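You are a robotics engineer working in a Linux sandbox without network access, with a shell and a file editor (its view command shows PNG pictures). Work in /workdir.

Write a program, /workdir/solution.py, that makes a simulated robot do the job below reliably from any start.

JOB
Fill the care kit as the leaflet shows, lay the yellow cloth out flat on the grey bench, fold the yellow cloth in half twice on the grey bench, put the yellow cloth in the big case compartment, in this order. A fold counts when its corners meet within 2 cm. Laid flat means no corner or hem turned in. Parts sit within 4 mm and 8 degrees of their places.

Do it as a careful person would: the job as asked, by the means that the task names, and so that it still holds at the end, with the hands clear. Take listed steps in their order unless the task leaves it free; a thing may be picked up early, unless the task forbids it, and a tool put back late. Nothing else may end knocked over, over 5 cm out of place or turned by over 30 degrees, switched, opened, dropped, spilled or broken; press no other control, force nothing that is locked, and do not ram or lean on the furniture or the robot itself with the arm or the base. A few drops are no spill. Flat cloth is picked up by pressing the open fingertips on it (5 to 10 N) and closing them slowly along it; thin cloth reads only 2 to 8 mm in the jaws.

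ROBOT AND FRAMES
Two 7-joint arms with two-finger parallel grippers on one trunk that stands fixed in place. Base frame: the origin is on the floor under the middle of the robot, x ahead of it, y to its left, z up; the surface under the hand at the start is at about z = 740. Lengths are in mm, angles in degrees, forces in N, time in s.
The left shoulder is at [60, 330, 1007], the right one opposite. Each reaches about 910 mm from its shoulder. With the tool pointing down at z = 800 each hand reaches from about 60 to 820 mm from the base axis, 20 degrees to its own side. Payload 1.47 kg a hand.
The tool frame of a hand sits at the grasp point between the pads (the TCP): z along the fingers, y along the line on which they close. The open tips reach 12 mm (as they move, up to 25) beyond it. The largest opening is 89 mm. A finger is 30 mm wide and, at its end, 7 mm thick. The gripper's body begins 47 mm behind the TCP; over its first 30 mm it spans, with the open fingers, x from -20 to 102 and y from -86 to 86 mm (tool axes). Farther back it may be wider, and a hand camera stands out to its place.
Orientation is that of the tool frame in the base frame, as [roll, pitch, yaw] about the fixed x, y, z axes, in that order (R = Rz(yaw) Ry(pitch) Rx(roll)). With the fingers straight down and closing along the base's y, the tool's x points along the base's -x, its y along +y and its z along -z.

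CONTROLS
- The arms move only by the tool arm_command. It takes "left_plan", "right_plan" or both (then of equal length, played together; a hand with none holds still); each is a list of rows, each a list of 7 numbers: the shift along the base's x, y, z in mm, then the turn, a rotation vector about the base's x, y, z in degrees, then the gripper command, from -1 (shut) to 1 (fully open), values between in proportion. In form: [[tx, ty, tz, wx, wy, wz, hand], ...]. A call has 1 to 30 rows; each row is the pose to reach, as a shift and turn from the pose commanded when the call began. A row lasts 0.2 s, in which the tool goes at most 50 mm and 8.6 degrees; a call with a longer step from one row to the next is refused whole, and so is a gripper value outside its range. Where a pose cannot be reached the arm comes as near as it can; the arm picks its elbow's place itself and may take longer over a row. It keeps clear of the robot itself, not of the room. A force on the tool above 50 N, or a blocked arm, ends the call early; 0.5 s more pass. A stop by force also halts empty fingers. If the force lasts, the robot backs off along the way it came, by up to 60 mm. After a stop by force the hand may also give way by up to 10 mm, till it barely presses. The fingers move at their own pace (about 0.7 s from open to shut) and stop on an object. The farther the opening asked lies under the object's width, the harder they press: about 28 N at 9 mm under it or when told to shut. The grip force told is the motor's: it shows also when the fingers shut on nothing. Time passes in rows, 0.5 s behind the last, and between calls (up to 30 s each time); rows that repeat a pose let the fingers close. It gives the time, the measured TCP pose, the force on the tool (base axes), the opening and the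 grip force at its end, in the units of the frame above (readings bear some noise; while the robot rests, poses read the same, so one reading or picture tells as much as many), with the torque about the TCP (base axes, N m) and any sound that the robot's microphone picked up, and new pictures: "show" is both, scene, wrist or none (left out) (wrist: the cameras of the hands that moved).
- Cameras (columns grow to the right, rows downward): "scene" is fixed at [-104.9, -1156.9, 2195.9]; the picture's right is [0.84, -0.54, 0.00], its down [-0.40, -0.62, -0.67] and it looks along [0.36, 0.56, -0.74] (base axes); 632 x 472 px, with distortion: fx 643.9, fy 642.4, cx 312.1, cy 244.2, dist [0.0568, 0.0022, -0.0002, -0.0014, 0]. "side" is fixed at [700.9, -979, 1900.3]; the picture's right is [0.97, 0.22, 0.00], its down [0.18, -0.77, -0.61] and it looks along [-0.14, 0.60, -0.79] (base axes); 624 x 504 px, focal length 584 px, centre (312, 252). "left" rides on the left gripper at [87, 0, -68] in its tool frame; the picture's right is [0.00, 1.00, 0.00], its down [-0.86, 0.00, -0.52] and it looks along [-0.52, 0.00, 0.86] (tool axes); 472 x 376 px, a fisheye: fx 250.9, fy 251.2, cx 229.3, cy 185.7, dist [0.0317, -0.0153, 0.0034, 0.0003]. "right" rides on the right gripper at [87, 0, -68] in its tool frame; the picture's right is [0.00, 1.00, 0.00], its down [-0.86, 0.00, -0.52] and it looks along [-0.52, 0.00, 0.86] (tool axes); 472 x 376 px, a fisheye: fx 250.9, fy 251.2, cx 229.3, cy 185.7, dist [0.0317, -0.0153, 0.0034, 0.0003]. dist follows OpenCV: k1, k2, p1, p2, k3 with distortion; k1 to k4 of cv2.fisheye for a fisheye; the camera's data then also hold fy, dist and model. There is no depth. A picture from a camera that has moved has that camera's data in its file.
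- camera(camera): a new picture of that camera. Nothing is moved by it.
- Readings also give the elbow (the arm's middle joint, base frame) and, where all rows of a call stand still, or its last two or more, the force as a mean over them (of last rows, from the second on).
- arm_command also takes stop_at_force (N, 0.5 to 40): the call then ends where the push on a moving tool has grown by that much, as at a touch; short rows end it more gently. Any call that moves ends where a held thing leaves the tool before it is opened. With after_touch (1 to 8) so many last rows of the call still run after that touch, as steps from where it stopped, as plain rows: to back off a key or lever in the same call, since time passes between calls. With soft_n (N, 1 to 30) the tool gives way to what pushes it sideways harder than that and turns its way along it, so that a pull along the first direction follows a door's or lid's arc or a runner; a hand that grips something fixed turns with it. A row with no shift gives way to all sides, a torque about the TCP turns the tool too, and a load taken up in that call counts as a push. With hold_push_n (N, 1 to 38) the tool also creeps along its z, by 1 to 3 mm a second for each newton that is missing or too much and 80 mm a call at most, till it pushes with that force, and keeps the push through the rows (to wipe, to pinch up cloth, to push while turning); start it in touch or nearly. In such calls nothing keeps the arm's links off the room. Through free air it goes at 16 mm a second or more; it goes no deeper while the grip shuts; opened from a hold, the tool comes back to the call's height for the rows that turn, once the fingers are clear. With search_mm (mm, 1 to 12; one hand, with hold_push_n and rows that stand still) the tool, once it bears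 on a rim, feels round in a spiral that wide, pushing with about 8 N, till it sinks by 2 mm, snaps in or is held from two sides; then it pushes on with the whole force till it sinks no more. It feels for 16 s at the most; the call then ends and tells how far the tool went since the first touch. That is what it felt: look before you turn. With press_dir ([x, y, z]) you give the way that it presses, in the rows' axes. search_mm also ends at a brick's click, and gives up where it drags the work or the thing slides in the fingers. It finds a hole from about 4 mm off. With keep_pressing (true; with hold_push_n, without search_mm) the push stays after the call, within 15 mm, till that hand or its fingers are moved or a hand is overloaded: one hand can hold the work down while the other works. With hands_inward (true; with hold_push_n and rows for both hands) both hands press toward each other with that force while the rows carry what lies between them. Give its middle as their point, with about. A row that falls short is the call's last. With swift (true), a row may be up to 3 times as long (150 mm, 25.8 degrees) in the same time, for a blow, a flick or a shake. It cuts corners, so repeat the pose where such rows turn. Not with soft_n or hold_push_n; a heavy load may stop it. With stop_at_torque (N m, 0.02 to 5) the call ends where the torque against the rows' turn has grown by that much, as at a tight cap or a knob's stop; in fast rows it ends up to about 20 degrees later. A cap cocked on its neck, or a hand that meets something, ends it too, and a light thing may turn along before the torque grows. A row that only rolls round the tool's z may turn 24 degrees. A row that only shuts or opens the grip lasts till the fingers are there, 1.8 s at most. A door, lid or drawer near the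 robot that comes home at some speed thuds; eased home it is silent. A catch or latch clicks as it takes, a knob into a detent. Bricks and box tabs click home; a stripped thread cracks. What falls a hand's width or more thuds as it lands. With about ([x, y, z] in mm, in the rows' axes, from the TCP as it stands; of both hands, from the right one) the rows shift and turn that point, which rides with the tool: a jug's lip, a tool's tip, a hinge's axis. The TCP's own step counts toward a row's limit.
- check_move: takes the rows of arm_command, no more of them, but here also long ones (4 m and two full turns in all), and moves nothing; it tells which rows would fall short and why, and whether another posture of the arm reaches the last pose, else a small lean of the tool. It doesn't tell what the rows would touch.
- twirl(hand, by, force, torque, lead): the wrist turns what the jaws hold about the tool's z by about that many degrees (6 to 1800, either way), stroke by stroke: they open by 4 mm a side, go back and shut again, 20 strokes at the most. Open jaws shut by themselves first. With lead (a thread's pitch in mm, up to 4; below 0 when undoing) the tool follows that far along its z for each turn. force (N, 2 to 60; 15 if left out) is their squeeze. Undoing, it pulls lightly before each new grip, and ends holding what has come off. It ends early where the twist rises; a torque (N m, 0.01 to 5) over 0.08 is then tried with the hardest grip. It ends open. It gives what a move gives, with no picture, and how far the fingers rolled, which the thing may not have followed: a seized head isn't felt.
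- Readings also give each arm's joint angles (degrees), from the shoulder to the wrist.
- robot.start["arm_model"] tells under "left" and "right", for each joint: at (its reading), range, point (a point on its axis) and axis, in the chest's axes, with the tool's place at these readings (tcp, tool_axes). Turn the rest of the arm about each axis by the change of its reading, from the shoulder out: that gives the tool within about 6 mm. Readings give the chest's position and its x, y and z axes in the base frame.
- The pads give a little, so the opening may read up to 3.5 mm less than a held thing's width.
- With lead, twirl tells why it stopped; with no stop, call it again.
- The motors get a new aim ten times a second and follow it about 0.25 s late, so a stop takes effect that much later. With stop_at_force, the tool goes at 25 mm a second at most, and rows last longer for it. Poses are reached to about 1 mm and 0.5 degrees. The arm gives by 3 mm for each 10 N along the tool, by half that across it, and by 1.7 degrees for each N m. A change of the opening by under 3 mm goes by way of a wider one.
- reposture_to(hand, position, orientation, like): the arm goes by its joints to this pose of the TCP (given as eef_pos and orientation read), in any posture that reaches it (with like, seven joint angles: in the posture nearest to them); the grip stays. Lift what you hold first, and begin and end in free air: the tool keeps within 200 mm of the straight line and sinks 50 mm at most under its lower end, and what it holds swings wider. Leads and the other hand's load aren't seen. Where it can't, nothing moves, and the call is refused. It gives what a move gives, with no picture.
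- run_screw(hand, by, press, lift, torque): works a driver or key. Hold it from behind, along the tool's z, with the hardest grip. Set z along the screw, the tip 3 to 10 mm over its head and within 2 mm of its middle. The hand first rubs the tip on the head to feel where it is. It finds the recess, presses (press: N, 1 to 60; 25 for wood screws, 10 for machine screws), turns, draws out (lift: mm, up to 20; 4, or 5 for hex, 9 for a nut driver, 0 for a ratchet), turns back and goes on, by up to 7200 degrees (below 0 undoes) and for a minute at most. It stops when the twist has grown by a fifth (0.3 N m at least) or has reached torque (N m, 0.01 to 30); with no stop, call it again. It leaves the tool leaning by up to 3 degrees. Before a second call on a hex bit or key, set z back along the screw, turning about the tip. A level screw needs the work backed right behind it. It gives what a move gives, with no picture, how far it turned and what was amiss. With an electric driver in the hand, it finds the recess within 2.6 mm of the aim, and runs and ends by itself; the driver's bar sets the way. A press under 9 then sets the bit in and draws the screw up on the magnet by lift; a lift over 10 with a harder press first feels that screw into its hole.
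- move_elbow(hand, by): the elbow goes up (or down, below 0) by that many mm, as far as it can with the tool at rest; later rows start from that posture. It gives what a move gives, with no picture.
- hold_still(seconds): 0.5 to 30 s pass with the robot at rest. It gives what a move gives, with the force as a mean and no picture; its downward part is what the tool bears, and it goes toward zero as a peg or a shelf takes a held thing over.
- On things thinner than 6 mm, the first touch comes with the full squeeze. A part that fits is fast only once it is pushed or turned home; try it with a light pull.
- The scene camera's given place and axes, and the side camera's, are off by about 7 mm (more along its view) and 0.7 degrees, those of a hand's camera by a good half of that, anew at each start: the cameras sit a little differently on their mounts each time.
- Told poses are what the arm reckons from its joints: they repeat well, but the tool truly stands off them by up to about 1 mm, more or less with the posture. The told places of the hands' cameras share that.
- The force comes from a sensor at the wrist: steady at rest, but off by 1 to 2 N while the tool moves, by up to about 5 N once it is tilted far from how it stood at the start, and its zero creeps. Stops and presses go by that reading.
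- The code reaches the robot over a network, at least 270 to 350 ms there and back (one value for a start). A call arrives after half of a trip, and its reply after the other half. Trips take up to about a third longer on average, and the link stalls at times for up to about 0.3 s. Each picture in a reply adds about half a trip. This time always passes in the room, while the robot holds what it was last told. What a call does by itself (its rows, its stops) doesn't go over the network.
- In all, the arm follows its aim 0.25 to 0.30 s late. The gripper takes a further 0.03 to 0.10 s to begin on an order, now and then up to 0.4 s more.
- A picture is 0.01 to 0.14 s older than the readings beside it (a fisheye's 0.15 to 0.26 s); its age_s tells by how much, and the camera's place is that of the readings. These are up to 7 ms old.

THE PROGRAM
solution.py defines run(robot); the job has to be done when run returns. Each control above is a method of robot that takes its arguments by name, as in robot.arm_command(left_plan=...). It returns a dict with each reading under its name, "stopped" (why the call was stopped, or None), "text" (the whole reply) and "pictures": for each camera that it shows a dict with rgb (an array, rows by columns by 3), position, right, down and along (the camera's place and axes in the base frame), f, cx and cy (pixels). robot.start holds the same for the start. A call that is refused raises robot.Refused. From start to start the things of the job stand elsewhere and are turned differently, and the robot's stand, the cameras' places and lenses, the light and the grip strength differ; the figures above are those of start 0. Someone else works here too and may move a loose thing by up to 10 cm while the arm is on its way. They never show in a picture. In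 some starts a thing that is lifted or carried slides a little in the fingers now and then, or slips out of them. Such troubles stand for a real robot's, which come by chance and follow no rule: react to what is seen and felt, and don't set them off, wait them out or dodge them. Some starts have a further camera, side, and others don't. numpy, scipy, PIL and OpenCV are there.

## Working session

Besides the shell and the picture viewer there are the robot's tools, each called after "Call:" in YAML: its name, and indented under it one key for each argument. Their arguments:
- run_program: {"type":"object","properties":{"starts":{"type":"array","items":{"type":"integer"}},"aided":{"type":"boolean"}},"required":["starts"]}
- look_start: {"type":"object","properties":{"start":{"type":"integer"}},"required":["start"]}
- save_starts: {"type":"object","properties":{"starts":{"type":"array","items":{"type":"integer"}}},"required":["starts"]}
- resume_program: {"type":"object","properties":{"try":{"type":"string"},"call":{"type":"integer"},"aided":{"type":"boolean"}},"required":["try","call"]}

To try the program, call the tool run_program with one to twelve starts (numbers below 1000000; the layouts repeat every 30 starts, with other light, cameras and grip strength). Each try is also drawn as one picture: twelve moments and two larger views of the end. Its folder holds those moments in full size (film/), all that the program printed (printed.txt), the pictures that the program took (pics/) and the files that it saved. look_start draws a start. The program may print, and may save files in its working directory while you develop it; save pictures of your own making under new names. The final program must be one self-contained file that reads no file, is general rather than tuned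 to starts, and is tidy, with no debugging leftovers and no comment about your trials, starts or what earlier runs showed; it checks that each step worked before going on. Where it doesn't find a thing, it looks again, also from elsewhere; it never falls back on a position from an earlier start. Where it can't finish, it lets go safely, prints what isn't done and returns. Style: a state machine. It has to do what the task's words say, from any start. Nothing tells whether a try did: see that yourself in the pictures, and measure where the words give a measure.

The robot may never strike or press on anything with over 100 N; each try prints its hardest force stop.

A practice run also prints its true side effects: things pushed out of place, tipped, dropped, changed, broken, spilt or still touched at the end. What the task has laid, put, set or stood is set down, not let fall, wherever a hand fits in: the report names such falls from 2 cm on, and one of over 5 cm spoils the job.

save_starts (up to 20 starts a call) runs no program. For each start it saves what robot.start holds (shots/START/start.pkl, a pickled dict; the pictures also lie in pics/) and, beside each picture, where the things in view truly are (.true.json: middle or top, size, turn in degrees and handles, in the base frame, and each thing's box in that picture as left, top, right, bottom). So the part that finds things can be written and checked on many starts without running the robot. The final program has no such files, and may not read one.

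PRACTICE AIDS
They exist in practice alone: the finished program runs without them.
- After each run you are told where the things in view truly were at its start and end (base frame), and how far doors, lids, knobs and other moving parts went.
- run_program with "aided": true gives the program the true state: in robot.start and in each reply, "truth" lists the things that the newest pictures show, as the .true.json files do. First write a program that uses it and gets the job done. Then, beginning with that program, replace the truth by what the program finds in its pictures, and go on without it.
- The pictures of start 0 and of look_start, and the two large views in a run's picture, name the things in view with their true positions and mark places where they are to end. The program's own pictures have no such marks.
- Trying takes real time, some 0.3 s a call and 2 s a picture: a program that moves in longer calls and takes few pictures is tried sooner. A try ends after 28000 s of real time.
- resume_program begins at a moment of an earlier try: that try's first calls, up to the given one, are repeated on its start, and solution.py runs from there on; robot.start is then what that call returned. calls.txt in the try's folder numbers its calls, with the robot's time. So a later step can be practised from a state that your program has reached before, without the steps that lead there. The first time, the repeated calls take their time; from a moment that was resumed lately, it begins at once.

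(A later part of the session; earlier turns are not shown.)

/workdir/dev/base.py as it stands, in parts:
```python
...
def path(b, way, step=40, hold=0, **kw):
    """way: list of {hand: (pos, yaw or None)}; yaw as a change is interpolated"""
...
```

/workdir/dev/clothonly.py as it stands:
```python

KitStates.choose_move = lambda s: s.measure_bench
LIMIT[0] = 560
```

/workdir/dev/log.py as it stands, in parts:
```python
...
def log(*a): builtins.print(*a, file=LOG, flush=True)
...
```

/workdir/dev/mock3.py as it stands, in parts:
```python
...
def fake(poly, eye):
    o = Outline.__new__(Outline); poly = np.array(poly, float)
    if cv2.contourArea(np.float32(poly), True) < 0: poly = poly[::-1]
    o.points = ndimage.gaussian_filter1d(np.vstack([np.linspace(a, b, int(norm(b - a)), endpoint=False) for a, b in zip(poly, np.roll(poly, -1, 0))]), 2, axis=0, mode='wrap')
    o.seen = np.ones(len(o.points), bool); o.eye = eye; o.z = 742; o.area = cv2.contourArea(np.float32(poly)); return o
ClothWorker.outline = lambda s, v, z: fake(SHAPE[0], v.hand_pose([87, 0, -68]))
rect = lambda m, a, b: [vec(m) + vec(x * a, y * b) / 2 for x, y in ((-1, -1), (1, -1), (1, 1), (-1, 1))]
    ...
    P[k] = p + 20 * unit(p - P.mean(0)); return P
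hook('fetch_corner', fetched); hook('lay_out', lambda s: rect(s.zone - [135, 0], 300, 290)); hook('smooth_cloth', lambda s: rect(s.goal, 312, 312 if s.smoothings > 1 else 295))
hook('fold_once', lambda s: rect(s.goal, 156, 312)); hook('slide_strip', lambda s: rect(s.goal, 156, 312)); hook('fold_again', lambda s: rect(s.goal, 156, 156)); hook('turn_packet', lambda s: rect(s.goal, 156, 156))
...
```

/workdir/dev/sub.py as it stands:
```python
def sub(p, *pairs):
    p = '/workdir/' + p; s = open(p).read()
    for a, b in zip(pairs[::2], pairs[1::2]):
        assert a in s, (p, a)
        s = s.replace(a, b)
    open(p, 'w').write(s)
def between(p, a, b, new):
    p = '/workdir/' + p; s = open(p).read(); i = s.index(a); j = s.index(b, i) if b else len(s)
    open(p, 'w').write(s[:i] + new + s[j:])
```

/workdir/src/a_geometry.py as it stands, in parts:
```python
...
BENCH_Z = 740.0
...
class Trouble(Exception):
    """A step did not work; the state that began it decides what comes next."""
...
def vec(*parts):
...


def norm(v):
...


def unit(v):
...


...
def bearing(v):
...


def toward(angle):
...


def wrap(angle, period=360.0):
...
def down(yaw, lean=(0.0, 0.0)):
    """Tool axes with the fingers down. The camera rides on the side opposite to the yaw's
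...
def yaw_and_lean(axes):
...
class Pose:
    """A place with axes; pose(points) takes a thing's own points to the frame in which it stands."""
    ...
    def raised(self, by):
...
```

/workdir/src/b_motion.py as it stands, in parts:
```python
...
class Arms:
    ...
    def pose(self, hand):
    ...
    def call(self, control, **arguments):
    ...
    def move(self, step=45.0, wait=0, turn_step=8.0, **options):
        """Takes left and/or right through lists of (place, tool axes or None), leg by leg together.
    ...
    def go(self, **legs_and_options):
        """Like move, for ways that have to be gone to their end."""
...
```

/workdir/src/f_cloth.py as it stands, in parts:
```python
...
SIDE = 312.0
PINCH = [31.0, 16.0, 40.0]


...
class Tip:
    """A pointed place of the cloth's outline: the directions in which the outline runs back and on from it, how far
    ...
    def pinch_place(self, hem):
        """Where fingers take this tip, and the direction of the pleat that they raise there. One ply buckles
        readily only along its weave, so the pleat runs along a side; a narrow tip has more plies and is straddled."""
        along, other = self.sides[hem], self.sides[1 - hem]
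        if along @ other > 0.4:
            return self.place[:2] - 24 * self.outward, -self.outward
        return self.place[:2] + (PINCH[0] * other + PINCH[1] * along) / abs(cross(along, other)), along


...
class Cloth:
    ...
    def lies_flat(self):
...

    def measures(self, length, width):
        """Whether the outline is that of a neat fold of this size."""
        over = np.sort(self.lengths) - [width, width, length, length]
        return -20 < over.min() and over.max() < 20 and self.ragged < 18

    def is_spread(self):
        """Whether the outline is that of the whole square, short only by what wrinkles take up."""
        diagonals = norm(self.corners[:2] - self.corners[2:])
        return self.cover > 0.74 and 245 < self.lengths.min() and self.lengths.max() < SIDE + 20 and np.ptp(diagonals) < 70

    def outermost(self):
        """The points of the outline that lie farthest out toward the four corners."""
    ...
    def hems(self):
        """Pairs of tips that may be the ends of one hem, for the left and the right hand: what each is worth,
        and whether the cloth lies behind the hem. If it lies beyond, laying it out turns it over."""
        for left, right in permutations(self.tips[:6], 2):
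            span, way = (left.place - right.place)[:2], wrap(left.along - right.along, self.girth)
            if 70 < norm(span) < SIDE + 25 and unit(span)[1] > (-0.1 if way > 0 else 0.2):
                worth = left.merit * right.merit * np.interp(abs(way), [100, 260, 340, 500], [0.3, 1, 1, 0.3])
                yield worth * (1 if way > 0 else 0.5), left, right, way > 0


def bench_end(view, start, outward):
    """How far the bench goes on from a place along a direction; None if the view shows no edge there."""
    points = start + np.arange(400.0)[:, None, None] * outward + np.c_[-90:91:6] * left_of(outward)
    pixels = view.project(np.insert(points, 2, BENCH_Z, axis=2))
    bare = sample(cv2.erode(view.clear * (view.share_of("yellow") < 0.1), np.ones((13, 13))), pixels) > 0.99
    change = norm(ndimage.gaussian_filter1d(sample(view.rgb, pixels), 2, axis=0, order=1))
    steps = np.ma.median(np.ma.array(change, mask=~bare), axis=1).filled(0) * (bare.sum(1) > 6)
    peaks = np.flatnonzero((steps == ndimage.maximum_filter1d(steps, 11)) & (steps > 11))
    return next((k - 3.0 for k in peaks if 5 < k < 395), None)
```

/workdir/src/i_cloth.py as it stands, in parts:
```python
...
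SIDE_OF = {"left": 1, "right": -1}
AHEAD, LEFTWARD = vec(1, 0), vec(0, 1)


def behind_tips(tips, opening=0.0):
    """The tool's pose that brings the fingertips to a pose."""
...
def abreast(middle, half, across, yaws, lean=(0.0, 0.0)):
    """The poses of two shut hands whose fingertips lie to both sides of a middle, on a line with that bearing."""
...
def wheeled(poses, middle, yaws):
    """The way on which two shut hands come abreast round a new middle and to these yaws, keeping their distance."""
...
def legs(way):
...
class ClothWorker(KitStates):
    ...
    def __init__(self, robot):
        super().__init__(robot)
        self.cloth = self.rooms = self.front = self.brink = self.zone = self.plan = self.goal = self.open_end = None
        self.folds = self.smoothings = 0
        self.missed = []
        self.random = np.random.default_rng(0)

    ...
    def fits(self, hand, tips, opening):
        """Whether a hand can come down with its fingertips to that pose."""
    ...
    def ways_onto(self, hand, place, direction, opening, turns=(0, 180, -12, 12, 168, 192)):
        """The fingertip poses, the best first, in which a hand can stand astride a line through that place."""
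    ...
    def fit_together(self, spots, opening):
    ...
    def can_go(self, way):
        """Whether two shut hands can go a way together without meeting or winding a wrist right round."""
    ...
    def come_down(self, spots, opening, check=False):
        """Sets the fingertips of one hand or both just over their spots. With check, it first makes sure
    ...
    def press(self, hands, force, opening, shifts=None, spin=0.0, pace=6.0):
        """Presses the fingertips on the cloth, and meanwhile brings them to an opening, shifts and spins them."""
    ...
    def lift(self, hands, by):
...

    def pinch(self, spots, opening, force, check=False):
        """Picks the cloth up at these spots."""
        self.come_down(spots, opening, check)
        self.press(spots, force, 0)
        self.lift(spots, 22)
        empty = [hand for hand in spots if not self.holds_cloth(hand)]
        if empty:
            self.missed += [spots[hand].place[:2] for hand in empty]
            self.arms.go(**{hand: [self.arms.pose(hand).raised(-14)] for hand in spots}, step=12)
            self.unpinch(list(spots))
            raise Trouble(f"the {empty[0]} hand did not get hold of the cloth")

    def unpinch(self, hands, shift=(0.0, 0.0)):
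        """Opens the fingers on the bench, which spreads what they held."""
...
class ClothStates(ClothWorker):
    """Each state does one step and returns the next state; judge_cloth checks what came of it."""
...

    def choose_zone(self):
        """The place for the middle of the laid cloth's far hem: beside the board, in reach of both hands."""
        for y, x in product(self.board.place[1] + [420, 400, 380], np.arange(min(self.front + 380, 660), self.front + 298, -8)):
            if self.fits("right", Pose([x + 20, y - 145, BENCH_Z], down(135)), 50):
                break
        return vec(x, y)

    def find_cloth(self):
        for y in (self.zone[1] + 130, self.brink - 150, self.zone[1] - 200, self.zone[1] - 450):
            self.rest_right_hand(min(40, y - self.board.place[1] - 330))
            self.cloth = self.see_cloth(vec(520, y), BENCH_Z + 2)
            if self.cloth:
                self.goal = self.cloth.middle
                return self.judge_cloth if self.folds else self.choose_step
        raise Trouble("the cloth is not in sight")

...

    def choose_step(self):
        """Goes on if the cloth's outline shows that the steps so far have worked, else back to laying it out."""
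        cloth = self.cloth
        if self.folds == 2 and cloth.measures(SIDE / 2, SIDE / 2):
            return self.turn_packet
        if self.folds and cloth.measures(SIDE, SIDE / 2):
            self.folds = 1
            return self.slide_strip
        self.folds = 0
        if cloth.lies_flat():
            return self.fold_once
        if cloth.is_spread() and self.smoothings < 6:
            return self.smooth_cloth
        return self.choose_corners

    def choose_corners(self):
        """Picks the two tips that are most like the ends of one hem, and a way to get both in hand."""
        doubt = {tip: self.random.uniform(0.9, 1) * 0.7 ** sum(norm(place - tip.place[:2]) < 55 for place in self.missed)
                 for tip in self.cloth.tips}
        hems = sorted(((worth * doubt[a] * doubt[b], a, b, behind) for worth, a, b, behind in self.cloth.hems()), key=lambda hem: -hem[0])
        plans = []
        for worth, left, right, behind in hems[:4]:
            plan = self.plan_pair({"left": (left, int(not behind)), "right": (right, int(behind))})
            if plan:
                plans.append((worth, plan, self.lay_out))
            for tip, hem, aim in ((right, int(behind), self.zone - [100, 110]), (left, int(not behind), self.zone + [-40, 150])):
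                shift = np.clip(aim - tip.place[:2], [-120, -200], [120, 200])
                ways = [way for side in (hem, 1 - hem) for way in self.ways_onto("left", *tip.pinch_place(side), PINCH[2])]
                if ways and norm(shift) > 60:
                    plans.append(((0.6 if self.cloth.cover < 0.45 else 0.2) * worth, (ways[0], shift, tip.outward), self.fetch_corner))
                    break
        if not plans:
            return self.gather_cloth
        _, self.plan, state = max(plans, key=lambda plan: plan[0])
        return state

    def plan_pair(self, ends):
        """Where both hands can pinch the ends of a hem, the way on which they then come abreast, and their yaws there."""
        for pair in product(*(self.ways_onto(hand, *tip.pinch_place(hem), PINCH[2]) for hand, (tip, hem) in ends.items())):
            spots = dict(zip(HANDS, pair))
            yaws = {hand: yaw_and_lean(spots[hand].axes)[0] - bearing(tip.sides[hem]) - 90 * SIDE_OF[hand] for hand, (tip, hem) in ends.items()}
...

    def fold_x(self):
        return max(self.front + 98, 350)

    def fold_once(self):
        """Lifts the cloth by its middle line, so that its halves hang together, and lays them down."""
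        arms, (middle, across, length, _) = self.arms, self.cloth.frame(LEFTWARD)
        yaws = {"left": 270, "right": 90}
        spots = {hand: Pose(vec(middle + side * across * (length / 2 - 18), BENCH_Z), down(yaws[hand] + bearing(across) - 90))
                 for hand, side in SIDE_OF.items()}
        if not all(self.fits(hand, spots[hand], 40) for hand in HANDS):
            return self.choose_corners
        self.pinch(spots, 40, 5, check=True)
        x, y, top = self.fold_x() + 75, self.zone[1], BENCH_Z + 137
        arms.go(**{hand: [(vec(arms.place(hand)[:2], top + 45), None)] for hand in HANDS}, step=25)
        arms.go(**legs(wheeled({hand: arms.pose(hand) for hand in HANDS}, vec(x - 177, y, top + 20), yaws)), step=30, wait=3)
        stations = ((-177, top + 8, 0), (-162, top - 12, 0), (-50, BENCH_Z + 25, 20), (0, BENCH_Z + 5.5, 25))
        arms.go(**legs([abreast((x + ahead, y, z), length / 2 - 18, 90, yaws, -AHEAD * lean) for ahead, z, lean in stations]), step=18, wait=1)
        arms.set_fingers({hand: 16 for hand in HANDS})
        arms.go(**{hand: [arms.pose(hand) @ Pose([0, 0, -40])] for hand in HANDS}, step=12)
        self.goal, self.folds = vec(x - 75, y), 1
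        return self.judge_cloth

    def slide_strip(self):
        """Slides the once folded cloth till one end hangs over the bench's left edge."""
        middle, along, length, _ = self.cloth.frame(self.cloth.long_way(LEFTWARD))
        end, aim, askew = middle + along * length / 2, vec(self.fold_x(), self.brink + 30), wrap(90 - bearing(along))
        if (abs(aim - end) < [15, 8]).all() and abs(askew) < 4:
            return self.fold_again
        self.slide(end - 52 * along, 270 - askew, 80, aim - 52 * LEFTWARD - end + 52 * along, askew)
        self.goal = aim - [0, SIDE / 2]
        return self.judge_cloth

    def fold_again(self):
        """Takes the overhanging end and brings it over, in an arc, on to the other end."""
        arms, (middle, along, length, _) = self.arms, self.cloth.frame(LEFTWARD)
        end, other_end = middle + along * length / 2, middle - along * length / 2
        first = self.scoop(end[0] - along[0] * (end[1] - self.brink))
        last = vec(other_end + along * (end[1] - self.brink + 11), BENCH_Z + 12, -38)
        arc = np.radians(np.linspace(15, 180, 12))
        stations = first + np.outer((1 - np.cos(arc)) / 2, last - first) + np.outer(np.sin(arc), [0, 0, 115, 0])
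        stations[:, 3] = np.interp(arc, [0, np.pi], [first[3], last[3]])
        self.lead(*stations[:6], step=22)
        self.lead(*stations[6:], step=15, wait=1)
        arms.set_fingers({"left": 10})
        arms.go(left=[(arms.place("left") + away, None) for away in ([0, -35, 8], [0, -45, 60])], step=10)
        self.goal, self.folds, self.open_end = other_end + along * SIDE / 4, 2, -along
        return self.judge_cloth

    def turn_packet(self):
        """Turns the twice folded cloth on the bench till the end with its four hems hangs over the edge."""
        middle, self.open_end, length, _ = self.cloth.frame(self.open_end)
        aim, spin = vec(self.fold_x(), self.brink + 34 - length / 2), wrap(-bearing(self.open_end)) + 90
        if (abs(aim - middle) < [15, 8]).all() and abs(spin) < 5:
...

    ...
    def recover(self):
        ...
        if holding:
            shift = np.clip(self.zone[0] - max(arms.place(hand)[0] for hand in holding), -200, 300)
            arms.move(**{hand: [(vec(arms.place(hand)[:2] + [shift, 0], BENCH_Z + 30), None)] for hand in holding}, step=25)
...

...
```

```bash
cd /workdir; export OMP_NUM_THREADS=1; python3 - <<'EOF'
import sys; sys.path.insert(0,'dev')
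from sub import *
F='src/f_cloth.py'; I='src/i_cloth.py'
sub(F,'PINCH = [31.0, 16.0, 40.0]\n','','(PINCH[0] * other + PINCH[1] * along)','(31 * other + 16 * along)')
between(F,'    def measures','    def is_spread','''    def measures(self, length, width, unseen=0.0):
        """Whether the outline is that of a neat fold of this size, of which so much may hang out of sight."""
        over = np.sort(self.lengths) - [width, width, length, length]
        return -14 - unseen < over.min() and over.max() < 9 and self.ragged < 10 + unseen / 3

''')
between(F,'            if 70 < norm(span) < SIDE + 25','\n\ndef bench_end','''            if 80 < norm(span) < SIDE + 25 and unit(span)[1] > -0.1:
                likely = np.interp(abs(way), [70, 110, 290, 335, 365], [0.1, 1, 1, 0.6, 0.1]) * np.interp(norm(span), [316, 326], [1, 0.1])
                yield left.merit * right.merit * likely * (0.7 + 0.3 * unit(span)[1]), left, right, way > 0
''')
sub(F,'''and whether the cloth lies behind the hem. If it lies beyond, laying it out turns it over."""''','''and whether the cloth lies on the robot's side of the hem."""''')
sub(I,'PINCH[2]','PINCH','AHEAD, LEFTWARD = vec(1, 0), vec(0, 1)\n','AHEAD, LEFTWARD = vec(1, 0), vec(0, 1)\nPINCH = 40.0\n',
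 '''self.folds = self.smoothings = 0
        self.missed = []''','''self.folds, self.covers, self.tried = 0, [], []''',
 '            self.missed += [spots[hand].place[:2] for hand in empty]\n','            self.tried += [spots[hand].place[:2] for hand in empty]\n',
 'def pinch(self, spots, opening, force, check=False)','def pinch(self, spots, force, check=False)',
 '''        self.come_down(spots, opening, check)
        self.press(spots, force, 0)''','''        self.come_down(spots, PINCH, check)
        self.press(spots, force, 0)''',
 'self.pinch(spots, 40, 5, check=True)','self.pinch(spots, 5, check=True)')
between(I,'    def choose_zone','    def find_cloth','''    def choose_zone(self):
        """The place for the middle of the laid cloth: beside the board, with its corners in reach of both hands."""
        for y, x in product(self.board.place[1] + [420, 400, 380], np.arange(min(self.front + 246, 526), self.front + 165, -8)):
            if self.fits("right", Pose([x + 154, y - 145, BENCH_Z], down(135)), 50):
                break
        return vec(x, y)

''')
between(I,'    def choose_step','    def fold_x','''    def choose_step(self):
        """Goes on if the cloth's outline shows that the steps so far have worked, else back to laying it out."""
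        cloth = self.cloth
        unseen = 25 * (cloth.points[:, 1].max() > self.brink - 5)
        if self.folds == 2 and cloth.measures(SIDE / 2, SIDE / 2, unseen):
            return self.turn_packet
        if self.folds and cloth.measures(SIDE, SIDE / 2, unseen):
            self.folds = 1
            return self.slide_strip
        self.folds = 0
        if cloth.lies_flat():
            return self.fold_once
        self.covers.append(cloth.cover)
        gains = len(self.covers) < 3 or cloth.cover > self.covers[-3] + 0.02 or (len(self.covers) < 5 and cloth.cover > 0.93)
        if cloth.is_spread() and gains:
            return self.smooth_cloth
        return self.choose_corners

    def choose_corners(self):
        """Picks the two tips that are most like the ends of one hem, and a way to get both in hand."""
        doubt = {tip: self.random.uniform(0.9, 1) * 0.7 ** sum(norm(place - tip.place[:2]) < 60 for place in self.tried)
                 for tip in self.cloth.tips}
        hems = sorted(((worth * doubt[a] * doubt[b], a, b, behind) for worth, a, b, behind in self.cloth.hems()), key=lambda hem: -hem[0])
        plans = [(0.004, None, self.gather_cloth)]
        for worth, left, right, behind in hems[:4]:
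            plans.append((worth, self.plan_pair({"left": (left, int(not behind)), "right": (right, int(behind))}), self.lay_out))
            fetch = (self.plan_fetch(right, self.zone - [max(left.place[0] - 680, 0), 130]) or self.plan_fetch(left, self.zone + [40, 130]))
            plans.append((worth * (0.6 if self.cloth.cover < 0.65 else 0.2), fetch, self.fetch_corner))
        _, self.plan, state = max(plans[:1] + [plan for plan in plans if plan[1]], key=lambda plan: plan[0])
        return state

    def plan_pair(self, ends):
        """Where both hands can pinch the ends of a hem, the way on which they then come abreast, their yaws there,
        and the direction along x in which they lead the cloth."""
        for pair in product(*(self.ways_onto(hand, *tip.pinch_place(hem), PINCH) for hand, (tip, hem) in ends.items())):
            spots = dict(zip(HANDS, pair))
            yaws = {hand: yaw_and_lean(spots[hand].axes)[0] - bearing(tip.sides[hem]) - 90 * SIDE_OF[hand] for hand, (tip, hem) in ends.items()}
            way = wheeled({hand: behind_tips(spots[hand]).raised(70) for hand in HANDS}, vec(430, self.zone[1], BENCH_Z + 110), yaws)
            if self.fit_together(spots, PINCH) and self.can_go(way):
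                return spots, way, yaws, 1 if ends["right"][1] else -1
        return None

    def plan_fetch(self, tip, aim):
        """Where the left hand can pinch a tip, and the shift that brings that to an aim."""
        shift = vec(max(aim[0], self.front + 50), aim[1]) - tip.place[:2]
        ways = [way for hem in np.argsort(tip.runs) for way in self.ways_onto("left", *tip.pinch_place(hem), PINCH)]
        return (ways[0], unit(shift) * min(norm(shift), 330), tip.outward) if ways and norm(shift) > 60 else None

    def gather_cloth(self):
        """With no corners to take, has some outer part of the cloth drawn out."""
        for direction in map(toward, self.random.uniform(0, 360, 20)):
            place = self.cloth.points[np.argmax(self.cloth.points @ direction)]
            self.plan = self.plan_fetch(Tip(place, -np.array([direction] * 2), np.zeros(1), 0, 0), self.zone + 150 * direction)
            if self.plan:
                return self.fetch_corner
        raise Trouble("no part of the cloth can be taken")

    def fetch_corner(self):
        """Draws a corner along the bench with the left hand, to where it can be taken for laying out."""
        spot, shift, outward = self.plan
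        self.pinch({"left": spot}, 7)
        self.arms.go(left=[(vec(spot.place[:2] + shift, BENCH_Z + z), None) for z in (35, 29)], step=25)
        self.unpinch(["left"], 15 * outward)
        self.goal, self.covers, self.tried = self.cloth.middle + shift / 2, [], []
        return self.judge_cloth

    def lay_out(self):
        """Takes two corners, pulls the hem between them straight, shakes the cloth out below it
        and draws it out over the bench, with the same side up as before."""
        arms, (spots, way, yaws, lead), (x, y) = self.arms, self.plan, self.zone
        self.tried += [spot.place[:2] for spot in spots.values()]
        self.pinch(spots, 7)
        arms.go(**legs(way), step=30, wait=1)
        arms.move(**legs([abreast(vec(430, y + 30, BENCH_Z + 110), 200, 90, yaws)]), step=5, stop_at_force=1.5)
        half = (arms.place("left")[1] - arms.place("right")[1]) / 2 - 3
        y, end = y + max(half - 140, 0), x + 109 * lead
        arms.go(**legs([abreast(vec(400, y, BENCH_Z + 330), half, 90, yaws)]), step=35)
        self.shake()
        stations = [abreast(vec(end - lead * back, y, BENCH_Z + up), half, 90, yaws, AHEAD * lean * (lead < 0))
                    for back, up, lean in ((320, 315, 35), (310, 285, 35), (255, 240, 35), (0, 5, 0))]
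        arms.go(**legs(stations[:1]), step=30, wait=3)
        arms.go(**legs(stations[1:]), step=28, wait=1)
        self.unpinch(HANDS, 25 * lead * AHEAD)
        self.goal, self.covers = vec(x, y), []
        self.tried = [arms.place(hand)[:2] for hand in HANDS]
        return self.judge_cloth

    def shake(self):
        rows = [[ahead, 0, 0, 0, 0, 0, -1] for ahead in (60, -60) * 4 + (0, 0)]
        if self.arms.call("arm_command", left_plan=rows, right_plan=rows, swift=True)["stopped"]:
            raise Trouble("the cloth could not be shaken out")

    def smooth_cloth(self):
        """Strokes the two corners that lie most too close together out to where a flat cloth has them."""
        corners = self.cloth.outermost()
        middle = corners.mean(0)
        first = bearing(sum(toward(bearing(corner - middle) - 90 * k) for k, corner in enumerate(corners)))
        first += np.clip(wrap(45 - first, 90), -3, 3)
        outwards = np.array([toward(first + 90 * k) for k in range(4)])
        aims = middle + np.clip(self.zone - middle, -10, 10) + outwards * (SIDE + 6) / np.sqrt(2)
        lacks = {(a, b): (norm(aims[a] - aims[b]) - norm(corners[a] - corners[b])) * self.random.uniform(0.7, 1)
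                 for a, b in permutations(range(4), 2) if unit(corners[a] - corners[b])[1] > 0.4}
        for pair in sorted(lacks, key=lacks.get, reverse=True):
            ways = [self.ways_onto(hand, corners[k] - 25 * outwards[k], -outwards[k], 24, (0, 180, -25, 25)) for hand, k in zip(HANDS, pair)]
            for spots in (dict(zip(HANDS, both)) for both in product(*ways)):
                if self.fit_together(spots, 50):
                    self.come_down(spots, 24)
                    self.press(HANDS, 3, 50, {hand: aims[k] - corners[k] for hand, k in zip(HANDS, pair)})
                    self.lift(HANDS, 40)
                    self.goal = middle
                    return self.judge_cloth
        return self.choose_corners

''')
sub(I,'''        end, aim, askew = middle + along * length / 2, vec''','''        end, aim, askew = middle + along * (SIDE - length / 2), vec''',
 'end, other_end = middle + along * length / 2, middle - along * length / 2','end, other_end = middle + along * (SIDE - length / 2), middle - along * length / 2',
 '''        aim, spin = vec(self.fold_x(), self.brink + 34 - length / 2), wrap''','''        middle = middle + self.open_end * (SIDE / 2 - length) / 2
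        aim, spin = vec(self.fold_x(), self.brink + 34 - SIDE / 4), wrap''',
 'np.clip(self.zone[0] - max(arms','np.clip(self.zone[0] + 110 - max(arms',
 'self.fits(hand, spots[hand], 40)','self.fits(hand, spots[hand], PINCH)')
sub('dev/mock3.py',"rect(s.zone - [135, 0], 300, 290)","rect(s.zone, 300, 290)","312 if s.smoothings > 1 else 295","312 if len(s.covers) > 1 else 295","o.z = 742;","o.z = 742; o.shading = lambda *a: 0.03;")
sub('dev/clothonly.py','560','600')
EOF
cat > dev/vary.py <<'EOF'

_R = np.random.default_rng(int(time.time() * 1000) % 100000); VAR = {}
_pp0 = ClothStates.plan_pair
def _plan_pair(s, ends):
    res = _pp0(s, ends)
    log('   PAIR', [(t.place.round().tolist(), round(float(t.merit), 2), round(bearing(t.sides[h]))) for t, h in ends.values()], 'behind' if ends['right'][1] else 'beyond',
        'OK' if res else [[round(yaw_and_lean(w.axes)[0]) for w in s.ways_onto(hand, *t.pinch_place(h), PINCH)] for hand, (t, h) in ends.items()])
    return res
ClothStates.plan_pair = _plan_pair
def _hang(s):
    try: s.arms.call('camera', camera='scene'); SHOTS.pop()
    except Exception: return ''
    t = TRUTH.get('yellow cloth')
    return '/'.join(str(int(s.arms.place('left')[2] - 25 - c[2])) for c in t['own_corners']) if t else ''
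def _shake(s):
    how = 'FS'[_R.integers(2)]; s.arms.go(**{h: [s.arms.pose(h)] for h in HANDS}, wait=2); a = _hang(s)
    rows = [[ahead, 0, 0, 0, 0, 0, -1] for ahead in dict(F=(65, -65) * 4, S=(60, 60, -60, -60) * 2)[how] + (0,) * 7]
    r = s.arms.call("arm_command", left_plan=rows, right_plan=rows, swift=True)
    log('VAR', how + ('h' if s.plan[3] > 0 else 'y'), round(s.arms.place('left')[1] - s.arms.place('right')[1]), a + '>' + _hang(s))
    if r['stopped']: raise Trouble('shake: ' + r['stopped'])
ClothStates.shake = _shake
EOF
./mk clothonly; cat dev/mock2.py | head -50; python3 dev/mock3.py 0 2 8 10 18 21 25 8,50,0 3,0,50| cut -c1-300
```

```text
"""Kinematic stand-in for the kit states: python3 dev/mock2.py START..."""
import pickle, sys, os, numpy as np
sys.path.insert(0, '/workdir/dev'); os.chdir('/tmp')
from truth import truth
src = open('/workdir/solution.py').read(); exec(src)
FOUND = pickle.load(open('/workdir/dev/found.pkl', 'rb'))
class Mock:
    class Refused(Exception): pass
    def __init__(s, i):
        s.start = pickle.load(open(f'/workdir/shots/{i}/start.pkl', 'rb'))
        s.r = {k: v for k, v in s.start.items() if k not in ('pictures', 'arm_model')}
        s.m = {h: ArmModel(s.start, h) for h in HANDS}; s.rows = 0
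    def reply(s, text=''): return dict(s.r, stopped=None, text=text, pictures={})
    def put(s, h, p, R, q):
        s.r[h + '_eef_pos'] = [round(float(x), 1) for x in p]; s.r[h + '_orientation'] = list(Rotation.from_matrix(R).as_euler('xyz', degrees=True)); s.r[h + '_joint angles'] = list(q)
    def arm_command(s, show=None, **k):
        text = ''
        for h in HANDS:
            if h + '_plan' not in k: continue
            rows = np.array(k[h + '_plan']); s.rows += len(rows) + 4
            assert 1 <= len(rows) <= 30 and np.linalg.norm(np.diff(np.vstack([np.zeros(7), rows])[:, :3], axis=0), axis=1).max() <= 50
            p0 = np.array(s.r[h + '_eef_pos']); R0 = Rotation.from_euler('xyz', s.r[h + '_orientation'], degrees=True).as_matrix(); Rl = R0
            for row in rows:
                p, R = p0 + row[:3], turn(row[3:6]) @ R0; assert norm(turn_vector(R @ Rl.T)) < 8.6; Rl = R
                q = s.m[h].solve(p, R, np.array(s.r[h + '_joint angles']) * [1, 1, 0.7, 1, 1, 1, 1], 1)
                if q is None: text += f'{h} hand out of reach {p.round()} {yaw_and_lean(R)}'; break
                s.put(h, p, R, q); s.r[h + '_width'] = (row[6] + 1) * 44.4 or 2 * JOB[0].move.part.radius
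        return s.reply(text)
    def reposture_to(s, hand, position, orientation, like):
        s.put(hand, position, Rotation.from_euler('xyz', orientation, degrees=True).as_matrix(), like); return s.reply()
JOB = [None]
class V:
    def __init__(s, p): s.hand_pose = p
    def hide(s, p): pass
def _view(s, hand): JOB[0] = s; return V(s.arms.pose(hand))
Worker.view = _view; fit_to_edges = lambda t, p, *a, **k: (p, 1.0); Part.trust = lambda *a: 1.0
for i in map(int, sys.argv[1:]):
    LOG = open(f'/tmp/mock_log{i}.txt', 'w'); T = truth(i); b = T['big case compartment']['top']; C = level_pose(b[0], b[1] - 63, 782, 0)
    Case.seek = lambda *a: (C, 1.0)
    if i in FOUND: L = Pose(*FOUND[i]['leaflet']); W = {k: Pose(*v) for k, v in FOUND[i]['parts'].items()}
    else:
        L = C @ Pose([345, 0, -42]); W = {}
        for p in PARTS:
            t = T.get(p.name)
            W[p.name] = Pose(t['centre'], turn([0, 0, t['yaw']]) @ turn([0, t['tilt'], 0])) if t else C @ Pose([0, -400, -42 + p.half_height])
    Leaflet.seek = lambda *a: (L, 1.0); Part.seek = lambda s, *a: (W[s.name], 1.0)
    m = Mock(i); t = time.time(); _print = lambda *a: None; run(m); LOG.close()
    lines = open(f'/tmp/mock_log{i}.txt').read().split('\n')
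    sys.stdout.write(f'{i} rows {m.rows} cpu {time.time()-t:.0f} ' + ' | '.join(l[6:90] if 'CRASH' not in l else '\n'.join(lines[k:k+20]) for k, l in enumerate(lines) if 'PRINT' in l) + ' ' + ' '.join(l[6:] for l in lines if l.startswith(('STATE set_', 'STATE hand'))) + '\n'); sys.stdout.flush()
0 [ 343. -400.] rows 694 cpu 2 PRINT CRASH Traceback (most recent call last):
  File "<string>", line 2017, in run
  File "<string>", line 1969, in run
  File "/workdir/dev/mock3.py", line 14, in g
    r = f(s); SHAPE[0] = shape(s); return r
  File "<string>", line 1983, in g
  File "<string>", line 1782, in lay_out
  File "<string>", line 1983, in g
  File "<string>", line 1794, in shake
  File "<string>", line 210, in call
  File "<string>", line 1937, in f
  File "<string>", line 21, in arm_command
AssertionError

CPU 2.317060835
 fetch_ lay_ou zonezone [436.  2
2 [ 493. -350.] rows 1188 cpu 3 PRINT CRASH Traceback (most recent call last):
  File "<string>", line 2017, in run
  File "<string>", line 1969, in run
  File "/workdir/dev/mock3.py", line 14, in g
    r = f(s); SHAPE[0] = shape(s); return r
  File "<string>", line 1983, in g
  File "<string>", line 1782, in lay_out
  File "<string>", line 1983, in g
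  File "<string>", line 1794, in shake
  File "<string>", line 210, in call
  File "<string>", line 1937, in f
  File "<string>", line 21, in arm_command
AssertionError

CPU 5.294715201
 fetch_ fetch_ fetch_ fetch_ fetch_ lay_ou zonezone [526.  7
8 [ 443. -200.] rows 1423 cpu 4 PRINT CRASH Traceback (most recent call last):
  File "<string>", line 2017, in run
  File "<string>", line 1969, in run
  File "/workdir/dev/mock3.py", line 14, in g
    r = f(s); SHAPE[0] = shape(s); return r
  File "<string>", line 1983, in g
  File "<string>", line 1782, in lay_out
  File "<string>", line 1983, in g
  File "<string>", line 1794, in shake
  File "<string>", line 210, in call
  File "<string>", line 1937, in f
  File "<string>", line 21, in arm_command
AssertionError

CPU 9.116913061
 fetch_ fetch_ fetch_ fetch_ fetch_ fetch_ lay_ou zonezone [502. 22
10 [ 443. -250.] rows 1649 cpu 3 PRINT CRASH Traceback (most recent call last):
  File "<string>", line 2017, in run
  File "<string>", line 1969, in run
  File "/workdir/dev/mock3.py", line 14, in g
    r = f(s); SHAPE[0] = shape(s); return r
  File "<string>", line 1983, in g
  File "<string>", line 1782, in lay_out
  File "<string>", line 1983, in g
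  File "<string>", line 1794, in shake
  File "<string>", line 210, in call
  File "<string>", line 1937, in f
  File "<string>", line 21, in arm_command
AssertionError

CPU 12.342294871
 fetch_ fetch_ fetch_ fetch_ fetch_ fetch_ fetch_ lay_ou zonezone [526. 17
18 [ 393. -250.] rows 1366 cpu 3 PRINT CRASH Traceback (most recent call last):
  File "<string>", line 2017, in run
  File "<string>", line 1969, in run
  File "/workdir/dev/mock3.py", line 14, in g
    r = f(s); SHAPE[0] = shape(s); return r
  File "<string>", line 1983, in g
  File "<string>", line 1782, in lay_out
  File "<string>", line 1983, in g
  File "<string>", line 1794, in shake
  File "<string>", line 210, in call
  File "<string>", line 1937, in f
  File "<string>", line 21, in arm_command
AssertionError

CPU 15.434604748
 fetch_ fetch_ fetch_ fetch_ fetch_ fetch_ lay_ou zonezone [486. 17
21 [ 393. -300.] rows 522 cpu 1 PRINT CRASH Traceback (most recent call last):
  File "<string>", line 2017, in run
  File "<string>", line 1969, in run
  File "/workdir/dev/mock3.py", line 14, in g
    r = f(s); SHAPE[0] = shape(s); return r
  File "<string>", line 1983, in g
  File "<string>", line 1782, in lay_out
  File "<string>", line 1983, in g
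  File "<string>", line 1794, in shake
  File "<string>", line 210, in call
  File "<string>", line 1937, in f
  File "<string>", line 21, in arm_command
AssertionError

CPU 16.265826356
 lay_ou zonezone [486. 12
25 [ 343. -250.] rows 548 cpu 1 PRINT CRASH Traceback (most recent call last):
  File "<string>", line 2017, in run
  File "<string>", line 1969, in run
  File "/workdir/dev/mock3.py", line 14, in g
    r = f(s); SHAPE[0] = shape(s); return r
  File "<string>", line 1983, in g
  File "<string>", line 1782, in lay_out
  File "<string>", line 1983, in g
  File "<string>", line 1794, in shake
  File "<string>", line 210, in call
  File "<string>", line 1937, in f
  File "<string>", line 21, in arm_command
AssertionError

CPU 17.197867829
 lay_ou zonezone [436. 17
8,50,0 [ 493. -200.] rows 1791 cpu 4 PRINT CRASH Traceback (most recent call last):
  File "<string>", line 2017, in run
  File "<string>", line 1969, in run
  File "/workdir/dev/mock3.py", line 14, in g
    r = f(s); SHAPE[0] = shape(s); return r
  File "<string>", line 1983, in g
  File "<string>", line 1782, in lay_out
  File "<string>", line 1983, in g
  File "<string>", line 1794, in shake
  File "<string>", line 210, in call
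  File "<string>", line 1937, in f
  File "<string>", line 21, in arm_command
AssertionError

CPU 21.360172354
 fetch_ fetch_ fetch_ fetch_ fetch_ fetch_ fetch_ fetch_ fetch_ lay_ou zonezone [510. 20
3,0,50 [ 343. -200.] rows 1486 cpu 3 PRINT CRASH Traceback (most recent call last):
  File "<string>", line 2017, in run
  File "<string>", line 1969, in run
  File "/workdir/dev/mock3.py", line 14, in g
    r = f(s); SHAPE[0] = shape(s); return r
  File "<string>", line 1983, in g
  File "<string>", line 1782, in lay_out
  File "<string>", line 1983, in g
  File "<string>", line 1794, in shake
  File "<string>", line 210, in call
  File "<string>", line 1937, in f
  File "<string>", line 21, in arm_command
AssertionError

CPU 23.991743433
 fetch_ fetch_ fetch_ fetch_ fetch_ fetch_ lay_ou zonezone [436. 22
```

```bash
cd /workdir && ls && ls src dev runs | head -120 && wc -l src/*.py && cat mk
```

```text
dev
mk
mkx
pics
runs
shots
solution.py
src
start0
v
dev:
base.py
c.py
camu.py
clothonly.py
e1.py
e10.py
e11.py
e12.py
e13.py
e14.py
e15.py
e16.py
e17.py
e18.py
e19.py
e2.py
e20.py
e21.py
e22.py
e23.py
e24.py
e25.py
e3.py
e4.py
e5.py
e6.py
e7.py
e8.py
e9.py
env.py
f.sh
found.pkl
kitbuild.bak
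kitonly.py
lay.py
log.py
mock.py
mock2.py
mock3.py
mont.py
prof.py
shots.py
show.py
spy.py
steps.py
story.py
sub.py
sum.py
sv.py
t1.py
t10.py
t11.py
t2.py
t3.py
t4.py
t5.py
t6.py
t7.py
t8.py
t9.py
trail.py
truth.py
vary.py
why.py

runs:
003_start6
004_start5
004_start6
005_start13
005_start16
005_start24
005_start27
005_start29
005_start6
006_start6
007_start24
008_start1
008_start15
008_start16
008_start20
008_start24
008_start25
008_start29
008_start3
008_start4
008_start5
008_start6
008_start9
009_start3
010_start3
011_start3
012_start3
013_start3
014_start3
015_start3
016_start3
017_start3
018_start3
019_start3
020_start3
021_start1
021_start12
021_start14
021_start17
021_start19
021_start20
021_start21
021_start25
021_start3
021_start4
021_start5
021_start7
022_start1
022_start12
022_start16
022_start19
022_start20
022_start21
   115 src/a_geometry.py
   178 src/b_motion.py
   205 src/c_vision.py
   289 src/d_things.py
   135 src/e_grips.py
   194 src/f_cloth.py
    74 src/g_worker.py
   268 src/h_kit.py
   460 src/i_cloth.py
    17 src/z_run.py
  1935 total
#!/bin/sh
# ./mk [dev files to insert before the run loop]
extra=""; for n in "$@"; do extra="$extra dev/$n.py"; done
cat src/[a-y]_*.py dev/log.py $extra src/z_run.py dev/spy.py > solution.py
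```

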